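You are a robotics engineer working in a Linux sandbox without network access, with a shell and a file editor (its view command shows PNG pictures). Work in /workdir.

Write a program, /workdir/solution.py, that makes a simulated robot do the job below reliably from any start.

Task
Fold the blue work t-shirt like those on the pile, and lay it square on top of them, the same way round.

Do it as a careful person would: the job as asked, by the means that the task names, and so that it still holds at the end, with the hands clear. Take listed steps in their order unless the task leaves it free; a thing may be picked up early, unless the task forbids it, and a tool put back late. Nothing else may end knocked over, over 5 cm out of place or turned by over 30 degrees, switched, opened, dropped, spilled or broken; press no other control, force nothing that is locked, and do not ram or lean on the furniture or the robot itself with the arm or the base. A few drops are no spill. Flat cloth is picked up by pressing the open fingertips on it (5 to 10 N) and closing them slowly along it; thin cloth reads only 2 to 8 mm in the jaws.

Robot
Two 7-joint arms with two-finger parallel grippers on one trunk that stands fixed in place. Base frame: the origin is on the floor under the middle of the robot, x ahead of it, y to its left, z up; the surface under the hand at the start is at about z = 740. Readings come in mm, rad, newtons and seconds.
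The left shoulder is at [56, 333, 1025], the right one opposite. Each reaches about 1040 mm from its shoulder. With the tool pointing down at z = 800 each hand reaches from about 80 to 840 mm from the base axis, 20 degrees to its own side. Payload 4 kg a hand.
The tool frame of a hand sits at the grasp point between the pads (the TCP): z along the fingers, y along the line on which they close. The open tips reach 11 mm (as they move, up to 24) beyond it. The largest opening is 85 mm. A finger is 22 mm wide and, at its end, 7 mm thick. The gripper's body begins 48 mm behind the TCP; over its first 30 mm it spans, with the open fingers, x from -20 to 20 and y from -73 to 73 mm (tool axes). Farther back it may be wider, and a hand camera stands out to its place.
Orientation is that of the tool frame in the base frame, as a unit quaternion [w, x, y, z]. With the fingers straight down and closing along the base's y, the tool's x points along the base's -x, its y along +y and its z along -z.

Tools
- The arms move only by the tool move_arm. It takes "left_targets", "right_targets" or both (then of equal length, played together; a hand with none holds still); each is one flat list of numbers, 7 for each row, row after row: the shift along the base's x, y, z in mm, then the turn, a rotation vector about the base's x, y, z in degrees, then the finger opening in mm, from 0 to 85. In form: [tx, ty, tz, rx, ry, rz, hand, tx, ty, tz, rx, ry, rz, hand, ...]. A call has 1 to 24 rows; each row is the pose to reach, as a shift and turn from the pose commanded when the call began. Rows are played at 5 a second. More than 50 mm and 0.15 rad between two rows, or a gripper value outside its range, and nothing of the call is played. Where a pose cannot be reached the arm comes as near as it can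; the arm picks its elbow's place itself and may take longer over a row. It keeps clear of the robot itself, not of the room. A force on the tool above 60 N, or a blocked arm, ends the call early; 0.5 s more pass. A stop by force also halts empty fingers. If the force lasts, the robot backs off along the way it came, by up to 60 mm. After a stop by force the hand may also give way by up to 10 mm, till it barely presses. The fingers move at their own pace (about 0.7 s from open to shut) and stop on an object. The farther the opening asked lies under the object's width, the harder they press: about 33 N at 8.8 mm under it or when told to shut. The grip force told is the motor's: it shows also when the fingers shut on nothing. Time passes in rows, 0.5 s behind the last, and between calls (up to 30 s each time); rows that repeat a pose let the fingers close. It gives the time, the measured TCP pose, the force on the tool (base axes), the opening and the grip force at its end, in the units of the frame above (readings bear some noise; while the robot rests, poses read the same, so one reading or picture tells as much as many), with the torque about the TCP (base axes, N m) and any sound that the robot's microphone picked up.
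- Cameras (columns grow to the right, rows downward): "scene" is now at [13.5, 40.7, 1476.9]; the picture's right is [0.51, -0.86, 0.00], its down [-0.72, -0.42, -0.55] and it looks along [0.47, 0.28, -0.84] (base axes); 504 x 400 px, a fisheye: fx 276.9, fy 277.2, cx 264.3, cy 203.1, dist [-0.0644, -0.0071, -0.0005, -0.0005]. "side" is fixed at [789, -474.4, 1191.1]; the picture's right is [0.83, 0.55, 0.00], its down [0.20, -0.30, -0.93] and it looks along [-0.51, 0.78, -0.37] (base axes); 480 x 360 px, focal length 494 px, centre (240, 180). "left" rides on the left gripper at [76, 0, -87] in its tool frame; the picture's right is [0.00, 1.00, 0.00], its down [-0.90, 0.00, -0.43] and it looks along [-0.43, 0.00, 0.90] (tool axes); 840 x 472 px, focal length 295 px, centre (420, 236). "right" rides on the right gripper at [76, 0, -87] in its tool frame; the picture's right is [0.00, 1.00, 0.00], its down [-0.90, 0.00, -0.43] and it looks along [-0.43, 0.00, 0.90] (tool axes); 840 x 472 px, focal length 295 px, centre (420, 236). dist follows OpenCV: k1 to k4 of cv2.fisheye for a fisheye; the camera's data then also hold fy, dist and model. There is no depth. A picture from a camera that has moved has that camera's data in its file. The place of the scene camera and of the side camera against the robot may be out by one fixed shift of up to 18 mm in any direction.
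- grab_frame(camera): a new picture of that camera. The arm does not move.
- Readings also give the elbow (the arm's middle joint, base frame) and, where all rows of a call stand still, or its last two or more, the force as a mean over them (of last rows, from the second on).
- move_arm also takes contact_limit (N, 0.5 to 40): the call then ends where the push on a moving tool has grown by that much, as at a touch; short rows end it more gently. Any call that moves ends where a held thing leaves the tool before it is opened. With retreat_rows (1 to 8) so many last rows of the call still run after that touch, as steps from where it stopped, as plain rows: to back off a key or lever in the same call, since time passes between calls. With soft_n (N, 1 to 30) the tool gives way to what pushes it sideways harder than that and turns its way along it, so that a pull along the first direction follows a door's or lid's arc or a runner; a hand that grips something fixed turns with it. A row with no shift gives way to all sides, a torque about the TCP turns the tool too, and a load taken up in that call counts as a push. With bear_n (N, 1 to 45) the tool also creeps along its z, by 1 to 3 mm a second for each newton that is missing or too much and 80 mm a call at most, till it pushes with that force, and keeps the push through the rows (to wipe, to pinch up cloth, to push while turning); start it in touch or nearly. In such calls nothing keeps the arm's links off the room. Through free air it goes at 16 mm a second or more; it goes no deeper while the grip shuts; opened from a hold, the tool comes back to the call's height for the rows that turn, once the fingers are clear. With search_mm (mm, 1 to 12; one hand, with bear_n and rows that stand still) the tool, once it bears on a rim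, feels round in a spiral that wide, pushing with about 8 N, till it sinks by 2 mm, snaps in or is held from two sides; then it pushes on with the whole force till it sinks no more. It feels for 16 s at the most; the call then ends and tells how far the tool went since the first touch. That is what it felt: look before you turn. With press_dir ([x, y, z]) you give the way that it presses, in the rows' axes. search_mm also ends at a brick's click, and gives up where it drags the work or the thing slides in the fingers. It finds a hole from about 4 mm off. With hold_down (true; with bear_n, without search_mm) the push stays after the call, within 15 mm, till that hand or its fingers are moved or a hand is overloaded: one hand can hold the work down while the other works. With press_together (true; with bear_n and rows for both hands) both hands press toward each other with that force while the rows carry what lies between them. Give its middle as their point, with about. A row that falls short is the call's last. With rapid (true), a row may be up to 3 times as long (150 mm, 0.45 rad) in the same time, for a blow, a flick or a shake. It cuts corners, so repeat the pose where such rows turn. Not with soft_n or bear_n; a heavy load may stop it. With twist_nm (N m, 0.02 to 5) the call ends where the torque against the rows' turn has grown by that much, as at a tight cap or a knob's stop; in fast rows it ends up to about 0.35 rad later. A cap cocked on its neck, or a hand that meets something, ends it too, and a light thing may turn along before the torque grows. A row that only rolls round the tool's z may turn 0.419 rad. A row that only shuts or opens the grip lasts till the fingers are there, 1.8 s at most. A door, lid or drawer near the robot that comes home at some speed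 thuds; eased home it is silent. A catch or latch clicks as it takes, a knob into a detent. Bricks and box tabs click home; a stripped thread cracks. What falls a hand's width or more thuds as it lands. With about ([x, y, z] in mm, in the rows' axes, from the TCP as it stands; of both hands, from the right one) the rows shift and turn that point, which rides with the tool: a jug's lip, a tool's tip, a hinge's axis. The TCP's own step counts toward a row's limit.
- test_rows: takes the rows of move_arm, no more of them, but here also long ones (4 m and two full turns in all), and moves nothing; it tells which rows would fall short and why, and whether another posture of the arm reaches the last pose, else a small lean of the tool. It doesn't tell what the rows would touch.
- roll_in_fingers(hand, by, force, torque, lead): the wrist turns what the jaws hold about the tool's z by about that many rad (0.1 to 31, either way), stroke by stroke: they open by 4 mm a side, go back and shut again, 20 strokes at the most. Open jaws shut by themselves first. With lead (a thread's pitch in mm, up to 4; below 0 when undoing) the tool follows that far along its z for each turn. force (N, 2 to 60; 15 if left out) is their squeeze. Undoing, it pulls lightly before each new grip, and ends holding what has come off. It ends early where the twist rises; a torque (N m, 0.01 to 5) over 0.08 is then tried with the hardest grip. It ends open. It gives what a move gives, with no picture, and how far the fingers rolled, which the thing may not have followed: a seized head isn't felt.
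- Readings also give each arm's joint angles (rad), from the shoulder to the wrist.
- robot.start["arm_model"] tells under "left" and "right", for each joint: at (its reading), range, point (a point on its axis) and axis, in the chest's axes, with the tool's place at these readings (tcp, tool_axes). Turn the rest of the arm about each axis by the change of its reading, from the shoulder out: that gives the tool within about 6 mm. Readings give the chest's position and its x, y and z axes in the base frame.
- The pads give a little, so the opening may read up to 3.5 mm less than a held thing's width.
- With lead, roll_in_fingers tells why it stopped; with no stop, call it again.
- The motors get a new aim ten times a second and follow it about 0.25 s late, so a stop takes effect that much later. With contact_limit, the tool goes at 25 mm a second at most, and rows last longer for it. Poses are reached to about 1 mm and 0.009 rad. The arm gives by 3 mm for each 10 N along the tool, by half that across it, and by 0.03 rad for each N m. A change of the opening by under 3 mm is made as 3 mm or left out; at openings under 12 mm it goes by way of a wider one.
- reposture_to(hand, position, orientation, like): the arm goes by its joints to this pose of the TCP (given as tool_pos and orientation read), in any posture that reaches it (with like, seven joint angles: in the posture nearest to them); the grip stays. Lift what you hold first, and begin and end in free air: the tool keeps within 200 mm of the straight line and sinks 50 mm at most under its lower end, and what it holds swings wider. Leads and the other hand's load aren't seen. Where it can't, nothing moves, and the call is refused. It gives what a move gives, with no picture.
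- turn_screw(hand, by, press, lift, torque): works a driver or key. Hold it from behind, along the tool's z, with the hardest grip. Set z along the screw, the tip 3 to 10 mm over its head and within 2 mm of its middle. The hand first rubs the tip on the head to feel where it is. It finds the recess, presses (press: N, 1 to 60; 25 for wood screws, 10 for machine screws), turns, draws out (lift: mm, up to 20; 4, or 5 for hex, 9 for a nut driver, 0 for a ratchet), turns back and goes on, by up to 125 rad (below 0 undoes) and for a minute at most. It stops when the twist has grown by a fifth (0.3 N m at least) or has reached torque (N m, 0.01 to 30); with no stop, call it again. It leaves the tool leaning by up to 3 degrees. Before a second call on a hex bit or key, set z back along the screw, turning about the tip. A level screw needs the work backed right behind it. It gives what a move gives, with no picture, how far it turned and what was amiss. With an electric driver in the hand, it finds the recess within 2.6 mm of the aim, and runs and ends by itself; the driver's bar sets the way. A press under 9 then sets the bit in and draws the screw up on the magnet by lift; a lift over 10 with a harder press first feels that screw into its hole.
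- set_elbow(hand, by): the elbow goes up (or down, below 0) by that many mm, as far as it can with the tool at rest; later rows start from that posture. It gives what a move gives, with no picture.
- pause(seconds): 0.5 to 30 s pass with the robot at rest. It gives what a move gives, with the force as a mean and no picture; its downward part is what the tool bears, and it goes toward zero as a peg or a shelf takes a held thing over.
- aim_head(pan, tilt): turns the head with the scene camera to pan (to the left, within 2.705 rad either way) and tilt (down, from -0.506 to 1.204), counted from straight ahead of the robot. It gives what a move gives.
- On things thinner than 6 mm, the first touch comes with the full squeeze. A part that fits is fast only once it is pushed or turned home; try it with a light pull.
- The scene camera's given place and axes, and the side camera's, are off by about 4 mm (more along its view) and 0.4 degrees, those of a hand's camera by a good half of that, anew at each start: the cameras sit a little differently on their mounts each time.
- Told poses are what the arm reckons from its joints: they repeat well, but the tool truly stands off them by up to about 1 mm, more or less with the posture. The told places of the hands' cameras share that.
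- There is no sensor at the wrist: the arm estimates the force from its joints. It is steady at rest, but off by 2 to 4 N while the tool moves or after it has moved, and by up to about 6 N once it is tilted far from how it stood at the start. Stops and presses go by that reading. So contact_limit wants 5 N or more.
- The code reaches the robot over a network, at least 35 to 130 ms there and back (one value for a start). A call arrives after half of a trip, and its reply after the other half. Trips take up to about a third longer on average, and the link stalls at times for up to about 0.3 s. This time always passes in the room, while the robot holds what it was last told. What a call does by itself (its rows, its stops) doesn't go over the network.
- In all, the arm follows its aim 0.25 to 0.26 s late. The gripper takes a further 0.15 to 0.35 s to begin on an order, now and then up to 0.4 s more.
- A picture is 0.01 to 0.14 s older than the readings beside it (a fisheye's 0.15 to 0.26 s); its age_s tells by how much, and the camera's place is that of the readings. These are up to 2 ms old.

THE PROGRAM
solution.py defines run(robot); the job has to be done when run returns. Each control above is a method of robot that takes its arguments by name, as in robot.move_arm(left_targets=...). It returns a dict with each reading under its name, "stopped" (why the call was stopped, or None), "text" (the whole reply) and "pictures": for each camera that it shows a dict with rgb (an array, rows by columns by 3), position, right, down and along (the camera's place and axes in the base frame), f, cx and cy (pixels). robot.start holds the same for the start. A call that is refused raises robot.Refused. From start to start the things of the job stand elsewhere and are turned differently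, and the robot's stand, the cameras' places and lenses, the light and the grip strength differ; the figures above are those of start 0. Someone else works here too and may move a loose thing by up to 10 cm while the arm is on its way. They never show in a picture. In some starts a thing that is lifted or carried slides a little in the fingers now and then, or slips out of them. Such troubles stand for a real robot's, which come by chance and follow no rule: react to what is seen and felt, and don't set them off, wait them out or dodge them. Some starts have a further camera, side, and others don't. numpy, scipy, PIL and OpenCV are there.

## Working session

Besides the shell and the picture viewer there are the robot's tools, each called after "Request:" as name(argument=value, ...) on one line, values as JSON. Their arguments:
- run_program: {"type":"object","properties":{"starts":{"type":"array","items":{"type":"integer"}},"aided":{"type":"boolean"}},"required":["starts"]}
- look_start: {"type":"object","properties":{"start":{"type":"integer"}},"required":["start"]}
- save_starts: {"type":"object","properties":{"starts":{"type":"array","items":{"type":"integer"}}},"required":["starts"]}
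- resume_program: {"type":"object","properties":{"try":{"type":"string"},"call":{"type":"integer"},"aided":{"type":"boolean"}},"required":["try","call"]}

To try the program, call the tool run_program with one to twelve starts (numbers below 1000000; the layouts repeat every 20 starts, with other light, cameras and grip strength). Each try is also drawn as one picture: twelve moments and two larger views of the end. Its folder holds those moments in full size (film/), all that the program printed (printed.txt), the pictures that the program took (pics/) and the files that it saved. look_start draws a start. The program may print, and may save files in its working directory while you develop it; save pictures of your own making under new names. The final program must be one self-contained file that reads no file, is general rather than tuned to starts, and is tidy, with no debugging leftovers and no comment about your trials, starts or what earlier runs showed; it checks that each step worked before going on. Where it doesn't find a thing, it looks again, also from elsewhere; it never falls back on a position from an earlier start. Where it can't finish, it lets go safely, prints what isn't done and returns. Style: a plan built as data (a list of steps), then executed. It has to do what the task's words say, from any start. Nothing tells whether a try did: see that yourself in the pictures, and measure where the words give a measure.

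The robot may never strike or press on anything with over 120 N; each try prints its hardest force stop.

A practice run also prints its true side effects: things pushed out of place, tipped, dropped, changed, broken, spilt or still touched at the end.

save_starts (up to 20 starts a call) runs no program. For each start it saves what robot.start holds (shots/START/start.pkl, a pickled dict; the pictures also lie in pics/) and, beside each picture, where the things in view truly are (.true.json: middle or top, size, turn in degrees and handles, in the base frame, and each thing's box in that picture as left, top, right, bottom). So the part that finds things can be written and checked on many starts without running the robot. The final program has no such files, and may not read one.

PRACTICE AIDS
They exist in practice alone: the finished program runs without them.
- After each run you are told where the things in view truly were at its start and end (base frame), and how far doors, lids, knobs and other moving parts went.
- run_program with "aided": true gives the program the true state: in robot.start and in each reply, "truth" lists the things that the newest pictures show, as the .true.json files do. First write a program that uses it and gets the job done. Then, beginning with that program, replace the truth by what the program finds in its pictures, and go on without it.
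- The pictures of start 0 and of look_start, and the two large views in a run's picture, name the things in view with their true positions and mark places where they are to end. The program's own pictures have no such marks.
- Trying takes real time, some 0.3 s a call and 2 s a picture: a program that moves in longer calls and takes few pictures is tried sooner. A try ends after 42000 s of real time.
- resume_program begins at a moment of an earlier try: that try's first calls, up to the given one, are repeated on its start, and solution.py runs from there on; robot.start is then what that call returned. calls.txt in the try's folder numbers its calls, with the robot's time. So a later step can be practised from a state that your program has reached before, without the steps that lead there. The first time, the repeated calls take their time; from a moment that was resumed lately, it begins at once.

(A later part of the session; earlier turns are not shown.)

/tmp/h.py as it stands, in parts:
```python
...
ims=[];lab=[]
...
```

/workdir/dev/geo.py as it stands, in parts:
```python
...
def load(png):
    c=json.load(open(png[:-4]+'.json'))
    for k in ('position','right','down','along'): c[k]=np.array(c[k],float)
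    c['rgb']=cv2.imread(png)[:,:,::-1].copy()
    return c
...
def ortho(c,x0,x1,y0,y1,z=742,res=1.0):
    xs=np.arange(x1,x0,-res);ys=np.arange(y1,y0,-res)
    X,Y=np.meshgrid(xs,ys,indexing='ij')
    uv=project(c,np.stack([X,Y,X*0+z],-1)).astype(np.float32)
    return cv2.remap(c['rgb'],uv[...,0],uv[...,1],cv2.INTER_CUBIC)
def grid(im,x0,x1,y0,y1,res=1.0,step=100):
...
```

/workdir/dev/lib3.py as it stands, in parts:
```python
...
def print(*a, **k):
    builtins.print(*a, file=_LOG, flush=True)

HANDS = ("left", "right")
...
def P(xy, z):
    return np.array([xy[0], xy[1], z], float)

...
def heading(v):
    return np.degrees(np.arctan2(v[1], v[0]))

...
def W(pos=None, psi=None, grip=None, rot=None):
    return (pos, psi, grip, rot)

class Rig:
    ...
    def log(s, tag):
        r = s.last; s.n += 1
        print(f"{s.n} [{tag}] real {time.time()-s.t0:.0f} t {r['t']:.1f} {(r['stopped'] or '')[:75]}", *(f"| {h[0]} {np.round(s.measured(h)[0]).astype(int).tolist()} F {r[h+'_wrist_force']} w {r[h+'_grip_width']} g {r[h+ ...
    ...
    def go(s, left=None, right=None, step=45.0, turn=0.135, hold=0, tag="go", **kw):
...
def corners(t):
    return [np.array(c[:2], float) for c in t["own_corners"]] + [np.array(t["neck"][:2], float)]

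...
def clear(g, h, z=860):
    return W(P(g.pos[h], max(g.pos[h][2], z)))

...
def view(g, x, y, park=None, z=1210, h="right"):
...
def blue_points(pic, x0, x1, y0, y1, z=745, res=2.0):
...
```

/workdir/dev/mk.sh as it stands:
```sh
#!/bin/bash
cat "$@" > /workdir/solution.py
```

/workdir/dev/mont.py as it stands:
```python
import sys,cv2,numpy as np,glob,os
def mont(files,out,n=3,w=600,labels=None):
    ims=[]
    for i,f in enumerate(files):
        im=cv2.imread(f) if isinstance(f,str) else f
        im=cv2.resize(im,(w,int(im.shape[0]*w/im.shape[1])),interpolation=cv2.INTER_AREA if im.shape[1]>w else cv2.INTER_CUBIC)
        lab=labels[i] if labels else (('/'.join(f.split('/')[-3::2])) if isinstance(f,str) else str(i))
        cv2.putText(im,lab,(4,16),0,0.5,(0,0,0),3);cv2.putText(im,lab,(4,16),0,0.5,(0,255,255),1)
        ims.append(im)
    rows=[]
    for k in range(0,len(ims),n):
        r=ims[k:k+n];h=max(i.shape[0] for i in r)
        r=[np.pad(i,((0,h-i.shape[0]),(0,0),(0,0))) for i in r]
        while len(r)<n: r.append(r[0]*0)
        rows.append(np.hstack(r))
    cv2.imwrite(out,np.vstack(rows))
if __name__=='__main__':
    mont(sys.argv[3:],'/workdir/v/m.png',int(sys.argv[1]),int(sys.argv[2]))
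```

```bash
cd /workdir; cat > dev/seq.py <<'E'
import sys,glob; sys.path.insert(0,'/workdir/dev')
from geo import *; from mont import mont
OFF = {0:(0,0),1:(0,-400),2:(-50,-150),3:(0,-100),4:(-100,-100),5:(-100,-100),6:(-50,-450),7:(-50,-350),8:(0,0),9:(-100,-100),10:(0,-300),11:(0,0),12:(0,-100),13:(0,0),14:(-100,-100),15:(50,-550),16:(-100,-100),17:(0,0),18:(-100,-400),19:(-100,-450)}
# usage: seq.py RUN idx,idx width starts...   (right-hand looks, T frame, window centred under the camera)
run=sys.argv[1]; idx=[int(i) for i in sys.argv[2].split(',')]; w=int(sys.argv[3]); ims=[];lab=[]
for k in sys.argv[4:]:
    fs=[f for f in sorted(glob.glob(f'/workdir/runs/{run}_start{k}/pics/*_right.png')) if '/000_' not in f]
    dx,dy=OFF[int(k)%20]
    for i in idx:
        if i>=len(fs): ims.append(np.zeros((560,720,3),np.uint8)); lab.append('-'); continue
        c=load(fs[i]); c['position']=c['position']-[dx,dy,0]; y=int(round(c['position'][1]/10)*10); z=748 if y>-100 else 782
        o=ortho(c,260,820,y-360,y+360,z,1.0); o=np.clip(255*(o/255.)**0.75,0,255).astype(np.uint8)
        ims.append(grid(o,260,820,y-360,y+360,1.0)); lab.append(f'{k}:'+fs[i].split('/')[-1][:3])
mont(ims,'/workdir/v/m.png',len(idx),w,lab)
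E
cat > dev/lg.sh <<'E'
#!/bin/bash
r=$1; shift
for k in "$@"; do echo "== $k"; sed -E 's/real [0-9]+ //; s/F \[[^]]*\] //g; s/stopped in row [0-9]+ \([a-z]+ hand\): the force on the tool changed by as much as/TOUCH/' /workdir/runs/${r}_start$k/log.txt | cut -c1-230; done
E
python3 dev/seq.py 014 1,2,3,4,5 380 0 13 4 12 10 6; bash dev/lg.sh 014 0
```

```text
== 0
2 [post] t 9.4  | l [438, 323, 1074] w 85.3 g 0.0 | r [438, -140, 1062] w 85.3 g 0.0
3 [post] t 18.6  | l [437, 323, 1074] w 85.3 g 0.1 | r [438, -140, 1062] w 85.3 g 0.1
4 [view] t 21.5  | l [331, 599, 1150] w 85.3 g 0.0 | r [366, 60, 1210] w 85.3 g 0.1
   truth {'centre': [571, 43, 777], 'top_z': 848, 'own_corners': [[466, 22, 742], [571, 77, 742], [502, 172, 741], [513, -3, 741]], 'lies_open': 0.14, 'neck': [696, 124, 742]}
6 [down] t 26.7  | l [515, 165, 756] w 40.0 g 0.1 | r [458, -38, 757] w 40.0 g 0.1
7 [touch] t 28.2 TOUCH w | l [515, 165, 744] w 40.0 g 0.4 | r [458, -38, 756] w 39.6 g 0.1
8 [touch] t 29.8 TOUCH  | l [515, 165, 744] w 40.0 g 0.4 | r [459, -37, 743] w 40.0 g 0.0
9 [fingers] t 31.9  | l [516, 164, 745] w 4.1 g 33.0 | r [458, -36, 744] w 3.2 g 32.9
10 [wheel] t 36.6  | l [604, 253, 746] w 4.1 g 33.0 | r [380, 177, 745] w 3.2 g 32.6
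11 [fingers] t 38.0  | l [604, 253, 745] w 40.0 g 0.0 | r [380, 177, 745] w 40.5 g 0.1
12 [change] t 41.5  | l [346, 410, 877] w 40.0 g 0.0 | r [639, 20, 878] w 40.5 g 0.1
   truth {'centre': [509, 124, 775], 'top_z': 840, 'own_corners': [[381, 112, 747], [535, 141, 742], [598, 273, 745], [375, 83, 741]], 'lies_open': 0.15, 'neck': [662, 56, 742]}
   pile [498.0, -347.0, 749.0] -91.0 0
   pile [481.0, -352.0, 769.0] -89.0 0
14 [down] t 47.0  | l [380, 175, 752] w 40.0 g 0.0 | r [606, 249, 757] w 40.5 g 0.1
15 [touch] t 48.3 TOUCH  | l [380, 175, 753] w 40.0 g 0.0 | r [606, 248, 746] w 40.5 g 0.2
16 [touch] t 49.7 TOUCH w | l [381, 175, 743] w 40.0 g 0.0 | r [605, 248, 746] w 40.5 g 0.5
17 [fingers] t 55.2  | l [381, 175, 744] w 3.6 g 10.7 | r [607, 249, 747] w 4.8 g 33.2
18 [part] t 60.3  | l [370, 270, 948] w 3.6 g 10.2 | r [612, 95, 945] w 4.3 g 32.7
19 [lay1] t 66.5  | l [619, 360, 957] w 3.6 g 10.7 | r [619, -142, 973] w 4.3 g 32.9
20 [lay1] t 69.0  | l [679, 353, 828] w 3.6 g 10.1 | r [679, -89, 766] w 4.3 g 32.5
21 [fingers] t 70.3  | l [679, 353, 828] w 39.6 g 0.1 | r [679, -90, 764] w 40.5 g 0.1
22 [view] t 74.5  | l [330, 601, 1147] w 39.6 g 0.0 | r [365, 120, 1204] w 84.8 g 0.0
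   truth {'centre': [580, 126, 755], 'top_z': 819, 'own_corners': [[354, 324, 749], [357, -105, 742], [708, -82, 744], [668, 382, 741]], 'lies_open': 0.47, 'neck': [567, 69, 746]}
24 [down] t 79.1  | l [366, 310, 754] w 33.6 g 0.1 | r [368, -93, 751] w 34.0 g 0.1
25 [touch] t 80.4 TOUCH w | l [366, 311, 744] w 33.6 g 0.0 | r [368, -93, 751] w 34.0 g 0.1
26 [touch] t 81.7 TOUCH  | l [366, 311, 744] w 33.6 g 0.1 | r [369, -92, 744] w 34.0 g 0.2
27 [fingers] t 87.2  | l [367, 311, 745] w 4.8 g 8.6 | r [368, -91, 745] w 2.0 g 32.1
28 [lift] t 91.4  | l [314, 330, 1412] w 4.3 g 8.3 | r [314, -87, 1413] w 2.0 g 32.0
   truth {'centre': [327, 129, 1088], 'top_z': 1430, 'own_corners': [[297, 343, 1399], [311, -84, 1387], [307, -134, 888], [319, 356, 887]], 'lies_open': 0.12, 'neck': [295, 121, 772]}
30 [zlay] t 97.0  | l [547, 330, 847] w 4.3 g 7.8 | r [548, -87, 848] w 2.0 g 32.2
31 [zlay] t 99.0  | l [426, 329, 756] w 4.3 g 8.3 | r [427, -87, 757] w 2.0 g 32.2
32 [fingers] t 100.4  | l [426, 329, 756] w 32.3 g 0.1 | r [427, -87, 757] w 32.1 g 0.1
33 [up] t 101.5  | l [426, 330, 846] w 32.3 g 0.0 | r [427, -88, 847] w 32.1 g 0.0
34 [view] t 104.3  | l [328, 599, 1147] w 32.3 g 0.0 | r [365, 120, 1207] w 85.3 g 0.1
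   truth {'centre': [491, 127, 750], 'top_z': 785, 'own_corners': [[411, 348, 755], [451, -66, 761], [419, -130, 760], [389, 345, 754]], 'lies_open': 0.45, 'neck': [350, 122, 742]}
   shape N [350. 122.] dir -0.7 L 311 tips -47 left [262, 254, 235, 233, 232, 234, 238] right [228, 262, 239, 221, 217, 218, 222]
36 [down] t 108.9  | l [486, 330, 753] w 32.3 g 0.1 | r [482, -99, 753] w 34.4 g 0.3
37 [touch] t 110.2 TOUCH w | l [487, 330, 748] w 32.3 g 0.1 | r [482, -99, 754] w 34.4 g 0.2
38 [touch] t 111.3 TOUCH  | l [487, 330, 748] w 32.3 g 0.3 | r [482, -98, 752] w 34.4 g 0.1
39 [fingers] t 113.8  | l [489, 330, 748] w 4.3 g 32.7 | r [483, -99, 748] w 2.4 g 32.8
40 [fold] t 116.8  | l [484, 180, 758] w 4.3 g 32.5 | r [483, -99, 748] w 2.4 g 33.2
41 [fingers] t 118.2  | l [484, 180, 757] w 32.3 g 0.1 | r [483, -99, 748] w 2.4 g 32.8
42 [up] t 119.9  | l [484, 331, 877] w 32.3 g 0.0 | r [483, -99, 748] w 2.4 g 33.0
43 [fold] t 122.9  | l [484, 329, 877] w 32.3 g 0.1 | r [484, 69, 759] w 2.4 g 32.9
44 [fingers] t 124.0  | l [484, 329, 877] w 32.3 g 0.0 | r [483, 68, 758] w 32.3 g 0.1
45 [up] t 125.8  | l [484, 330, 877] w 32.3 g 0.0 | r [483, -82, 878] w 32.3 g 0.1
46 [view] t 128.6  | l [328, 600, 1147] w 32.3 g 0.1 | r [364, 122, 1208] w 85.3 g 0.1
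   truth {'centre': [490, 122, 758], 'top_z': 817, 'own_corners': [[413, 188, 767], [467, 29, 765], [404, -18, 766], [393, 213, 770]], 'lies_open': 0.33, 'neck': [350, 122, 742]}
   shape N [350. 122.] dir 0.2 L 310 tips -46 left [169, 161, 149, 149, 146, 182, 168] right [203, 181, 149, 147, 152, 196, 188]
48 [down] t 133.1  | l [636, 285, 753] w 32.3 g 0.3 | r [637, -65, 754] w 34.4 g 0.0
49 [touch] t 134.4 TOUCH w | l [636, 285, 745] w 32.3 g 0.1 | r [637, -65, 754] w 34.0 g 0.0
50 [touch] t 135.9 TOUCH  | l [636, 285, 745] w 32.3 g 0.1 | r [637, -65, 741] w 34.0 g 0.0
51 [fingers] t 137.9  | l [637, 285, 743] w 0.0 g 24.4 | r [637, -65, 742] w 0.0 g 25.0
52 [fold] t 139.6  | l [636, 231, 756] w 0.0 g 23.8 | r [637, -65, 742] w 0.0 g 25.1
53 [fingers] t 141.7  | l [636, 230, 756] w 32.1 g 0.0 | r [637, -65, 742] w 0.0 g 24.4
54 [up] t 143.5  | l [636, 380, 875] w 32.1 g 0.0 | r [637, -65, 742] w 0.0 g 25.4
55 [fold] t 145.9  | l [636, 381, 875] w 32.1 g 0.1 | r [637, 41, 756] w 0.0 g 24.7
56 [fingers] t 147.2  | l [636, 381, 875] w 32.1 g 0.1 | r [637, 41, 756] w 32.1 g 0.2
57 [up] t 149.0  | l [636, 381, 875] w 32.1 g 0.0 | r [637, -109, 876] w 32.1 g 0.2
58 [view] t 152.5  | l [329, 600, 1145] w 32.1 g 0.0 | r [364, 122, 1207] w 85.3 g 0.1
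   truth {'centre': [491, 122, 757], 'top_z': 811, 'own_corners': [[417, 194, 765], [471, 24, 765], [404, -21, 766], [394, 218, 765]], 'lies_open': 0.34, 'neck': [350, 122, 742]}
   shape N [350. 122.] dir 0.7 L 305 tips -46 left [172, 168, 157, 157, 156, 150, 125] right [206, 180, 155, 153, 164, 200, 171]
60 [down] t 157.3  | l [640, 259, 764] w 44.8 g 0.1 | r [644, -45, 766] w 44.4 g 0.1
61 [touch] t 159.1 TOUCH w | l [641, 259, 745] w 44.8 g 0.0 | r [644, -45, 767] w 44.4 g 0.0
62 [touch] t 161.0 TOUCH  | l [641, 259, 745] w 44.8 g 0.0 | r [645, -45, 746] w 44.4 g 0.1
63 [fingers] t 163.2  | l [641, 259, 745] w 1.5 g 32.3 | r [645, -44, 746] w 2.0 g 33.0
64 [carry] t 169.3  | l [667, -200, 1129] w 1.5 g 32.0 | r [667, -505, 1132] w 2.0 g 33.1
65 [carry] t 170.3  | l [667, -200, 1130] w 1.5 g 32.0 | r [667, -505, 1131] w 2.0 g 32.4
67 [lay] t 174.2  | l [318, -200, 788] w 1.5 g 31.7 | r [317, -504, 791] w 2.4 g 32.7
68 [fingers] t 175.5  | l [317, -200, 788] w 40.5 g 0.0 | r [317, -504, 790] w 40.5 g 0.0
69 [up] t 177.3  | l [318, -200, 878] w 40.5 g 0.2 | r [318, -505, 879] w 40.5 g 0.1
70 [view] t 181.5  | l [399, 300, 1046] w 40.5 g 0.0 | r [365, -353, 1207] w 85.3 g 0.1
   truth {'centre': [500, -348, 786], 'top_z': 835, 'own_corners': [[525, -162, 742], [503, -495, 772], [630, -536, 774], [573, -226, 792]], 'lies_open': 0.35, 'neck': [573, -261, 781]}
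```

View /workdir/v/m.png

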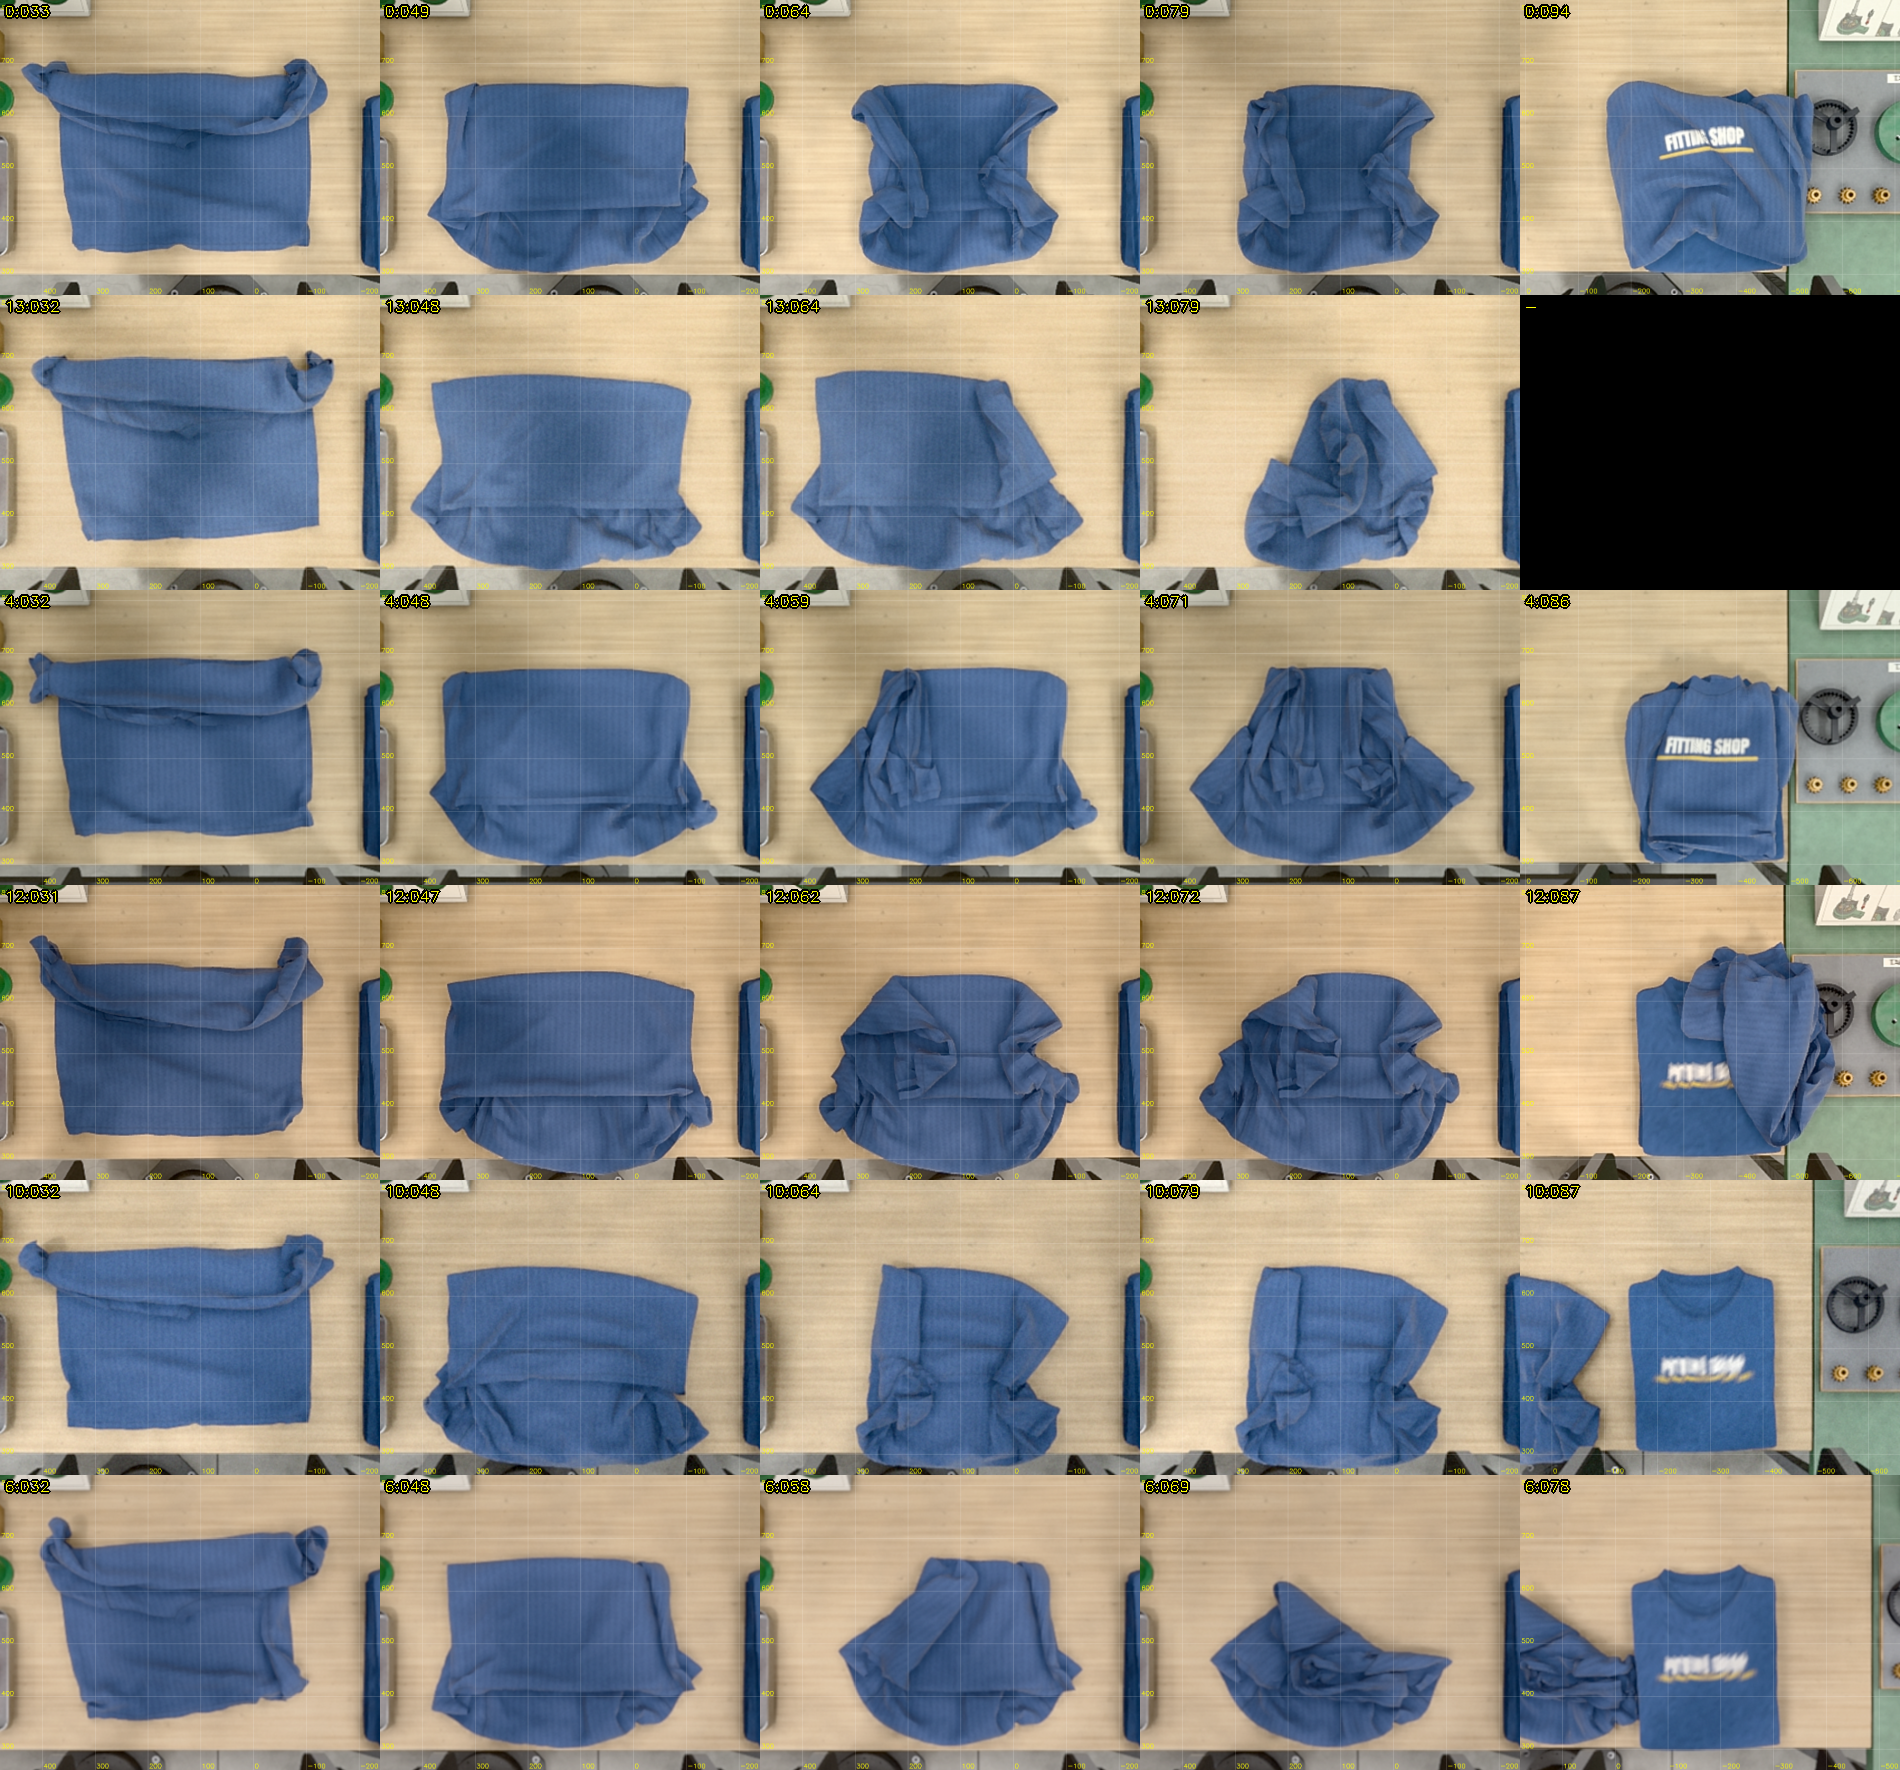

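```bash
cd /workdir; for k in 0 13 4 12 10 6; do tail -n 3 runs/014_start$k/log.txt | grep -o "real [0-9]* t [0-9.]*"; done; grep -o "^[0-9]* \[[a-z0-9]*\] real [0-9]* t [0-9.]*" runs/014_start4/log.txt | awk '{printf "%s %s r%d s%.1f | ", $1,$2,$4-p,$6-q; p=$4;q=$6}'; echo; ls -la --time-style=full-iso runs/014_start*/film.png; bash dev/lg.sh 014 13 10 | grep -v "truth\|pile\|touch\|down\|\[up" | tail -62 | cut -c1-200
```

```text
real 4415 t 177.3
real 4417 t 181.5
real 4448 t 187.4
real 4450 t 191.7
real 4303 t 173.4
real 4306 t 177.0
real 4342 t 217.0
real 4344 t 220.4
real 4558 t 194.2
real 4568 t 197.6
2 [post] r8 s10.3 | 3 [post] r7 s9.1 | 4 [view] r3 s3.5 | 6 [down] r61 s5.4 | 7 [touch] r56 s1.4 | 8 [touch] r72 s1.5 | 9 [fingers] r325 s5.6 | 10 [wheel] r253 s4.1 | 11 [fingers] r128 s2.2 | 12 [change] r83 s3.5 | 14 [down] r71 s6.0 | 15 [touch] r77 s1.5 | 16 [touch] r72 s1.4 | 17 [fingers] r103 s1.7 | 18 [part] r235 s3.9 | 19 [lay1] r271 s5.6 | 20 [lay1] r89 s1.8 | 21 [fingers] r61 s1.3 | 22 [view] r80 s4.1 | 24 [down] r45 s4.8 | 25 [touch] r39 s1.3 | 26 [touch] r42 s1.3 | 27 [fingers] r211 s5.5 | 28 [lift] r156 s4.6 | 30 [zlay] r235 s6.3 | 31 [zlay] r89 s1.8 | 32 [fingers] r75 s2.1 | 33 [up] r33 s1.2 | 34 [view] r3 s3.4 | 36 [down] r19 s4.2 | 37 [touch] r46 s1.3 | 38 [touch] r57 s1.3 | 39 [fingers] r124 s2.3 | 40 [fold] r117 s3.0 | 41 [fingers] r49 s1.4 | 42 [up] r42 s2.0 | 43 [view] r3 s3.4 | 45 [down] r7 s8.2 | 46 [touch] r71 s6.8 | 47 [touch] r215 s6.4 | 48 [fingers] r250 s5.5 | 49 [fold] r66 s3.0 | 50 [fingers] r24 s1.4 | 51 [up] r17 s1.9 | 52 [view] r3 s4.0 | 54 [down] r12 s4.6 | 55 [touch] r27 s1.7 | 56 [touch] r31 s1.8 | 57 [fingers] r40 s1.9 | 58 [carry] r108 s6.2 | 59 [carry] r15 s0.9 | 61 [lay] r65 s3.9 | 62 [fingers] r41 s2.4 | 63 [up] r16 s1.7 | 64 [view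] r2 s4.3 | 
-rw-r--r-- 1 agent agent 1359666 1970-01-01 00:00:00.000000000 +0000 runs/014_start0/film.png
-rw-r--r-- 1 agent agent 1374678 1970-01-01 00:00:00.000000000 +0000 runs/014_start10/film.png
-rw-r--r-- 1 agent agent 1317148 1970-01-01 00:00:00.000000000 +0000 runs/014_start12/film.png
-rw-r--r-- 1 agent agent 1420390 1970-01-01 00:00:00.000000000 +0000 runs/014_start13/film.png
-rw-r--r-- 1 agent agent 1313700 1970-01-01 00:00:00.000000000 +0000 runs/014_start4/film.png
-rw-r--r-- 1 agent agent 1428562 1970-01-01 00:00:00.000000000 +0000 runs/014_start6/film.png
  File "solution.py", line 347, in sides
    N, u, l, L, tips, edge = shape(g, T)
                             ~~~~~^^^^^^
  File "solution.py", line 309, in shape
    vs = np.arange(-110, 111, 10); us = np.array([U[np.abs(V - q) < 5].max() for q in vs])
                                                  ~~~~~~~~~~~~~~~~~~~~~~~~^^
    return umr_maximum(a, axis, None, out, keepdims, initial, where)
ValueError: zero-size array to reduction operation maximum which has no identity

== 10
2 [post] t 10.6  | l [376, -14, 1021] w 85.1 g 0.0 | r [476, -397, 1086] w 85.1 g 0.1
3 [post] t 19.1  | l [376, -14, 1021] w 85.1 g 0.0 | r [476, -397, 1087] w 85.1 g 0.1
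4 [view] t 22.4  | l [400, 319, 1050] w 85.1 g 0.1 | r [365, -240, 1210] w 85.1 g 0.1
9 [fingers] t 32.3  | l [523, -60, 743] w 4.0 g 27.7 | r [429, -245, 744] w 3.5 g 27.5
10 [wheel] t 36.8  | l [628, -2, 744] w 4.0 g 28.3 | r [391, -4, 746] w 3.5 g 27.4
11 [fingers] t 38.4  | l [627, -2, 743] w 40.0 g 0.0 | r [391, -4, 745] w 40.5 g 0.1
12 [change] t 41.3  | l [432, 229, 876] w 40.0 g 0.1 | r [586, -235, 877] w 40.5 g 0.0
17 [fingers] t 54.9  | l [392, -6, 743] w 4.0 g 7.8 | r [628, -7, 746] w 4.8 g 28.0
18 [part] t 58.5  | l [411, 88, 947] w 3.5 g 7.4 | r [585, -155, 946] w 4.4 g 27.8
19 [lay1] t 63.9  | l [619, 61, 957] w 3.5 g 7.6 | r [619, -441, 973] w 4.4 g 27.8
20 [lay1] t 66.4  | l [679, 53, 827] w 3.5 g 7.9 | r [679, -390, 766] w 4.4 g 27.8
21 [fingers] t 68.5  | l [679, 53, 828] w 40.0 g 0.0 | r [679, -389, 766] w 40.0 g 0.0
22 [view] t 72.7  | l [400, 321, 1046] w 39.6 g 0.1 | r [365, -180, 1205] w 85.1 g 0.0
27 [fingers] t 85.7  | l [360, 35, 743] w 5.3 g 3.3 | r [368, -387, 745] w 2.9 g 5.3
28 [lift] t 89.9  | l [314, 30, 1413] w 4.8 g 3.4 | r [314, -386, 1413] w 2.4 g 4.7
30 [zlay] t 96.2  | l [548, 30, 846] w 4.8 g 2.0 | r [548, -386, 848] w 2.4 g 5.0
31 [zlay] t 97.6  | l [427, 31, 758] w 4.8 g 2.9 | r [426, -386, 758] w 2.4 g 4.8
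32 [fingers] t 98.9  | l [427, 30, 757] w 31.7 g 0.0 | r [426, -386, 758] w 32.3 g 0.2
34 [view] t 103.0  | l [400, 321, 1047] w 31.7 g 0.0 | r [364, -178, 1208] w 85.1 g 0.2
   shape N [ 289. -172.] dir -5.2 L 362 tips -21 left [263, 276, 256, 241, 242, 247, 249, 256] right [247, 254, 213, 213, 213, 215, 219, 220]
39 [fingers] t 115.9  | l [445, 51, 748] w 2.0 g 27.9 | r [407, -365, 748] w 5.9 g 13.4
40 [fold] t 119.1  | l [426, -152, 759] w 2.0 g 27.9 | r [407, -365, 748] w 5.9 g 13.1
41 [fingers] t 120.5  | l [426, -151, 758] w 31.9 g 0.0 | r [407, -365, 748] w 5.9 g 14.2
43 [fold] t 124.8  | l [426, -1, 878] w 31.9 g 0.0 | r [414, -273, 758] w 5.3 g 27.9
44 [fingers] t 125.9  | l [426, -1, 878] w 31.9 g 0.1 | r [414, -273, 757] w 31.9 g 0.0
46 [view] t 132.1  | l [399, 319, 1048] w 31.9 g 0.1 | r [364, -179, 1207] w 85.1 g 0.1
   shape N [ 287. -171.] dir -5.6 L 362 tips -22 left [173, 158, 157, 158, 160, 157, 155, 152] right [198, 203, 191, 142, 166, 190, 205, 163]
51 [fingers] t 141.6  | l [639, -69, 747] w 2.0 g 27.5 | r [610, -357, 744] w 0.0 g 23.0
52 [fold] t 143.4  | l [638, -71, 757] w 2.0 g 28.1 | r [610, -357, 744] w 0.0 g 22.5
53 [fingers] t 144.9  | l [638, -71, 757] w 31.9 g 0.0 | r [610, -357, 744] w 0.0 g 22.4
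55 [fold] t 149.1  | l [638, 79, 877] w 31.9 g 0.2 | r [614, -321, 756] w 0.0 g 22.5
56 [fingers] t 150.4  | l [638, 79, 877] w 31.9 g 0.0 | r [614, -322, 757] w 31.9 g 0.1
58 [view] t 156.2  | l [400, 320, 1046] w 31.9 g 0.1 | r [366, -177, 1207] w 85.1 g 0.1
   shape N [ 287. -171.] dir -4.2 L 365 tips -19 left [174, 155, 156, 157, 158, 158, 156, 150] right [203, 206, 185, 156, 177, 194, 209, 175]
60 [go] t 157.9  | l [400, 320, 1047] w 31.9 g 0.1 | r [366, -177, 1207] w 85.1 g 0.1
61 [above] t 163.6  | l [400, 320, 1047] w 31.9 g 0.1 | r [480, -807, 788] w 85.1 g 0.1
62 [in] t 166.3  | l [400, 320, 1047] w 31.9 g 0.0 | r [480, -807, 735] w 85.1 g 0.1
63 [push] t 168.0  | l [400, 320, 1047] w 31.9 g 0.1 | r [480, -741, 735] w 85.1 g 0.3
64 [out] t 170.1  | l [400, 320, 1047] w 31.9 g 0.1 | r [480, -749, 844] w 85.1 g 0.1
65 [view] t 173.6  | l [400, 320, 1047] w 31.9 g 0.1 | r [369, -599, 1207] w 85.1 g 0.1
70 [fingers] t 188.5  | l [648, -71, 747] w 0.0 g 15.1 | r [629, -340, 744] w 0.0 g 20.1
71 [carry] t 194.7  | l [668, -463, 1164] w 0.0 g 14.8 | r [667, -735, 1164] w 0.0 g 20.2
72 [carry] t 196.4  | l [668, -463, 1164] w 0.0 g 14.8 | r [667, -735, 1164] w 0.0 g 20.1
74 [lay] t 200.5  | l [318, -464, 789] w 0.0 g 15.3 | r [317, -735, 789] w 0.0 g 20.3
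75 [fingers] t 201.8  | l [318, -464, 789] w 40.0 g 0.0 | r [318, -735, 789] w 40.0 g 0.1
77 [view] t 206.8  | l [400, 1, 1047] w 40.0 g 0.1 | r [365, -599, 1207] w 82.7 g 0.1
79 [above] t 210.8  | l [400, 0, 1047] w 40.0 g 0.0 | r [479, -415, 787] w 82.7 g 0.1
80 [in] t 213.5  | l [400, 0, 1047] w 40.0 g 0.1 | r [479, -415, 735] w 82.7 g 0.0
81 [push] t 215.5  | l [400, 0, 1047] w 40.0 g 0.1 | r [479, -501, 735] w 82.7 g 0.1
82 [out] t 217.0  | l [400, 0, 1046] w 40.0 g 0.0 | r [479, -492, 845] w 82.7 g 0.0
83 [view] t 220.4  | l [400, 0, 1047] w 40.0 g 0.1 | r [364, -652, 1207] w 82.7 g 0.1
```

```bash
cd /workdir; python3 dev/mont.py 3 600 $(for k in 0 4 10; do ls runs/014_start$k/pics/*_scene.png | grep -v /000; done); cp v/m.png v/a.png; python3 dev/seq.py 014 2,4,5 620 0 4
```

```text
(no output)
```

View /workdir/v/a.png

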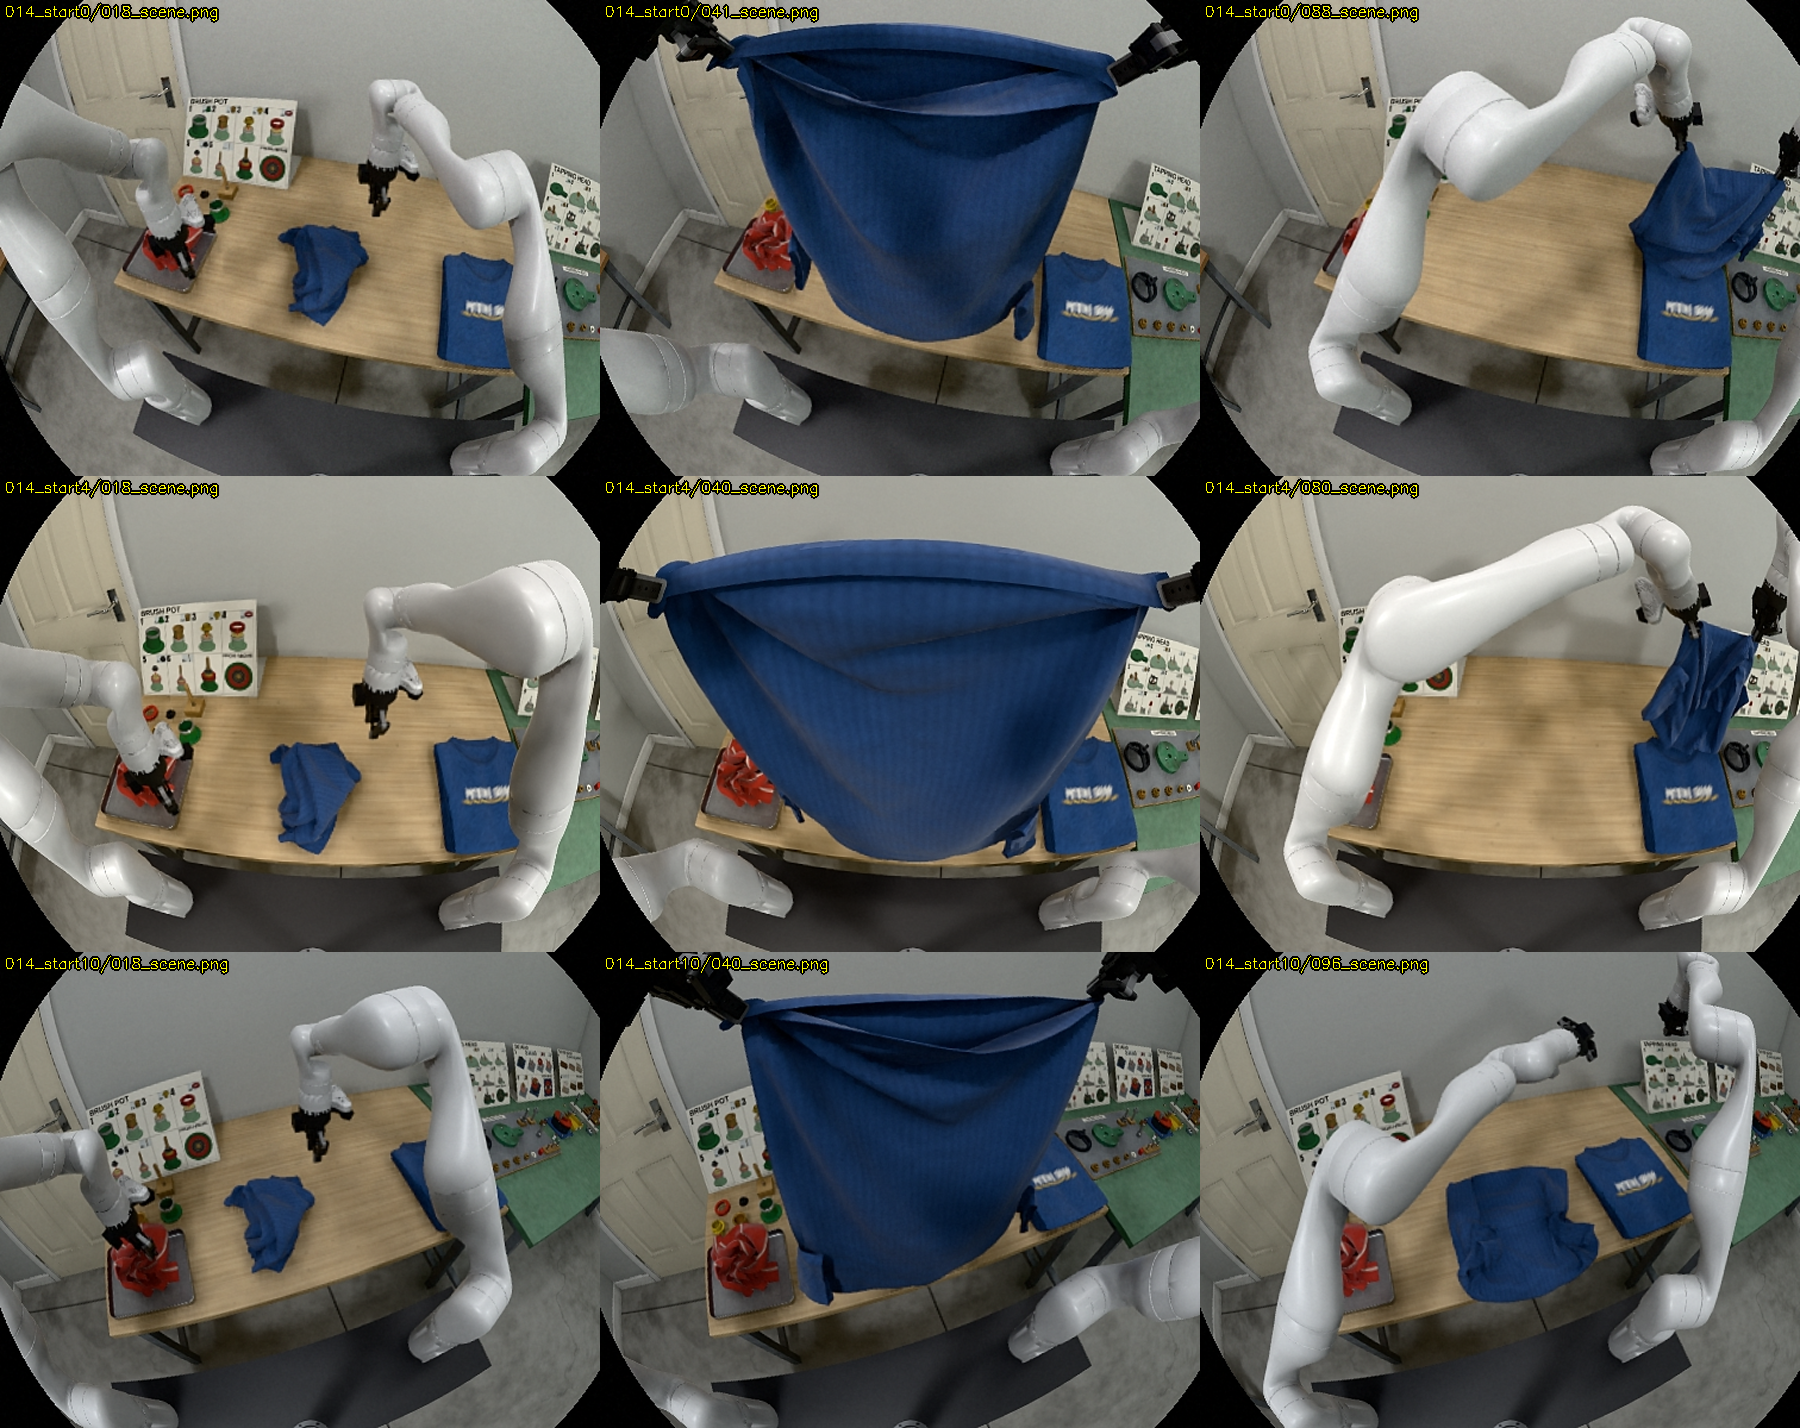

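View /workdir/v/m.png

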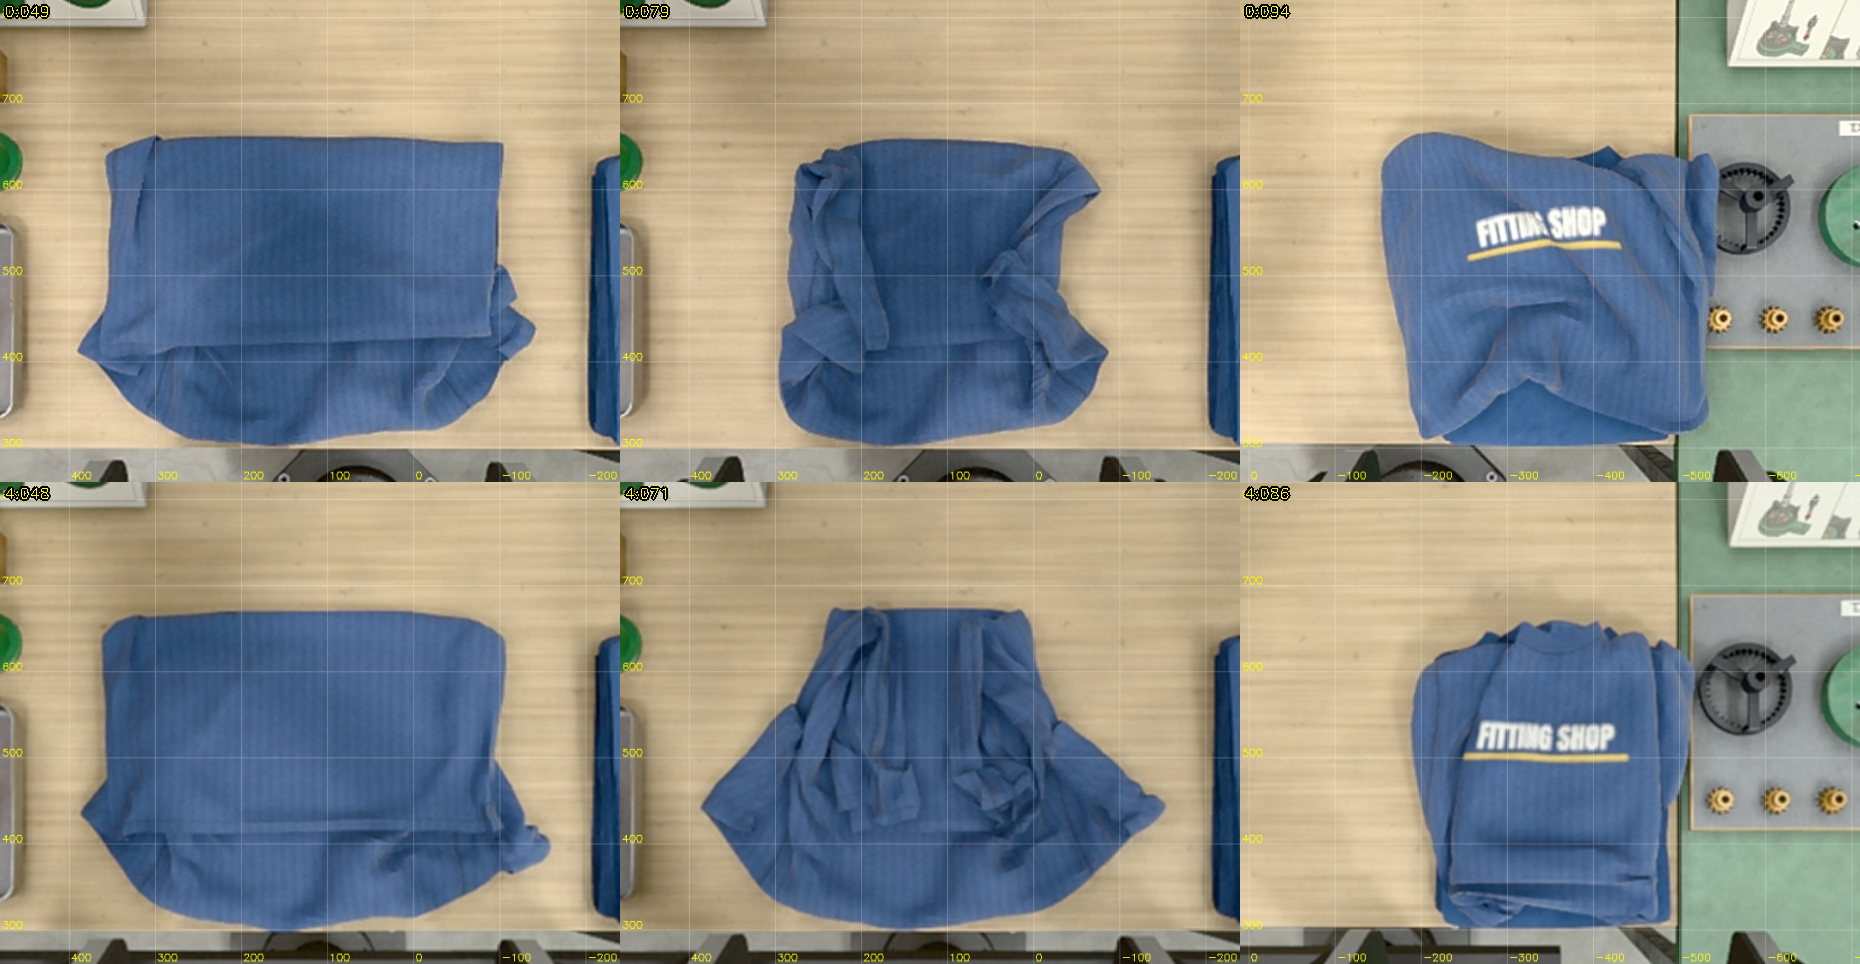

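```bash
cd /workdir/dev; cat > e11.py <<'E'

def press(g, spots, z=740, w=85):
    g.go(**{h: [clear(g, h), W(P(p, z + 110), psi, w), W(P(p, z + 20))] for h, (p, psi) in spots.items()}, tag="down")
    for h, (p, psi) in spots.items():
        g.go(**{h: W(P(p, z - 22))}, contact_limit=5, step=10, tag="touch")

def spin(g, c, ang, move=(0, 0)):
    ways = {}
    for h in HANDS:
        z0 = complex(*(g.pos[h][:2] - c))
        ways[h] = []
        for k in np.linspace(0, 1, 7)[1:]:
            z = z0 * np.exp(1j * np.radians(ang * k))
            ways[h].append(W(P(c + np.array(move) * k + [z.real, z.imag], g.pos[h][2]), g.psi[h] + ang * k))
    g.go(**ways, step=25, bear_n=4, press_dir=[0, 0, -1], tag="spin")
    g.go(**{h: W(g.pos[h] + [0, 0, 90]) for h in HANDS}, tag="up")

def run(robot):
    g = Rig(robot)
    dx, dy = -100, -100
    T = lambda x, y, z: np.array([x + dx, y + dy, z], float)
    V = lambda: view(g, 380 + dx, 100 + dy, park=T(380, 560, 1100))
    press(g, {"right": (T(650, 20, 0)[:2], 0)})
    g.go(right=W(g.pos["right"] + [-220, 60, 0]), step=25, bear_n=4, tag="slide")
    g.go(right=W(g.pos["right"] + [0, 0, 100]))
    pic, t = V()
    for turn in range(2):
        pts = blue_points(pic, 270 + dx, 980 + dx, -195 + dy, 480 + dy)
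        c = pts.mean(0)
        ang = heading(c - corners(t)[4])
        e = np.array([np.cos(np.radians(ang)), np.sin(np.radians(ang))]); l = np.array([-e[1], e[0]])
        cands = [c + a * e + b * l for a in (-95, 125) for b in (-95, 95)]
        L = min(cands, key=lambda p: abs(heading(p - c) - 45)); R = min(cands, key=lambda p: abs(heading(c - p) - 45))
        print(c, ang, L, R)
        press(g, {"left": (L, 45), "right": (R, -135)})
        spin(g, c, 90, T(540, 110, 0)[:2] - c)
        pic, t = V()
E
bash mk.sh lib3.py e11.py
```

```text
(no output)
```

Request:
resume_program(try="007_start4", call=45, aided=true)

```text
start 4: the program ran to its end; ended at 162 s after 20 calls; force stops 0; side effects: none; picture: runs/015_start4/film.png
truly, at the start (base frame, mm): blue work t-shirt middle [431.0, -20.0, 777.0], its own corners (two of the hem, then the upper outer ends) [[344.0, -82.0, 742.0], [418.0, 11.0, 742.0], [317.0, 70.0, 741.0], [397.0, -86.0, 741.0]], the middle of its top edge [513.0, 103.0, 742.0], 14% lying open; brush pot middle [536.0, 395.0, 765.0], turned -90.0 degrees; pot brush middle [634.0, 405.0, 802.0], turned -90.0 degrees; folded blue t-shirt middle [381.0, -452.0, 769.0], turned -89.0 degrees; folded blue t-shirt middle [398.0, -447.0, 749.0], turned -91.0 degrees; red towel middle [382.0, 497.0, 767.0], its own corners [[353.0, 518.0, 745.0], [309.0, 395.0, 745.0], [459.0, 453.0, 768.0], [477.0, 615.0, 741.0]], 25% lying open; brush block middle [634.0, 405.0, 753.0], turned -90.0 degrees; pot strainer middle [520.0, 491.0, 760.0], turned -90.0 degrees
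truly, at the end (base frame, mm): blue work t-shirt middle [444.0, -2.0, 754.0], its own corners (two of the hem, then the upper outer ends) [[398.0, 65.0, 745.0], [296.0, 33.0, 777.0], [349.0, 19.0, 753.0], [527.0, 154.0, 741.0]], the middle of its top edge [304.0, 120.0, 742.0], 31% lying open; brush pot middle [536.0, 395.0, 765.0], turned -90.0 degrees; folded blue t-shirt middle [398.0, -447.0, 749.0], turned -91.0 degrees; pot brush middle [634.0, 405.0, 802.0], turned -90.0 degrees; folded blue t-shirt middle [381.0, -452.0, 769.0], turned -89.0 degrees; brush block middle [634.0, 405.0, 753.0], turned -90.0 degrees; red towel middle [382.0, 497.0, 767.0], its own corners [[353.0, 518.0, 745.0], [309.0, 395.0, 745.0], [459.0, 453.0, 768.0], [477.0, 615.0, 741.0]], 25% lying open; steel tray middle [347.0, 487.0, 752.0], turned -90.0 degrees; pot strainer middle [520.0, 491.0, 760.0], turned -90.0 degrees; dust lid middle [608.0, 487.0, 750.0], turned -90.0 degrees; pot funnel middle [520.0, 573.0, 762.0], turned -90.0 degrees
```

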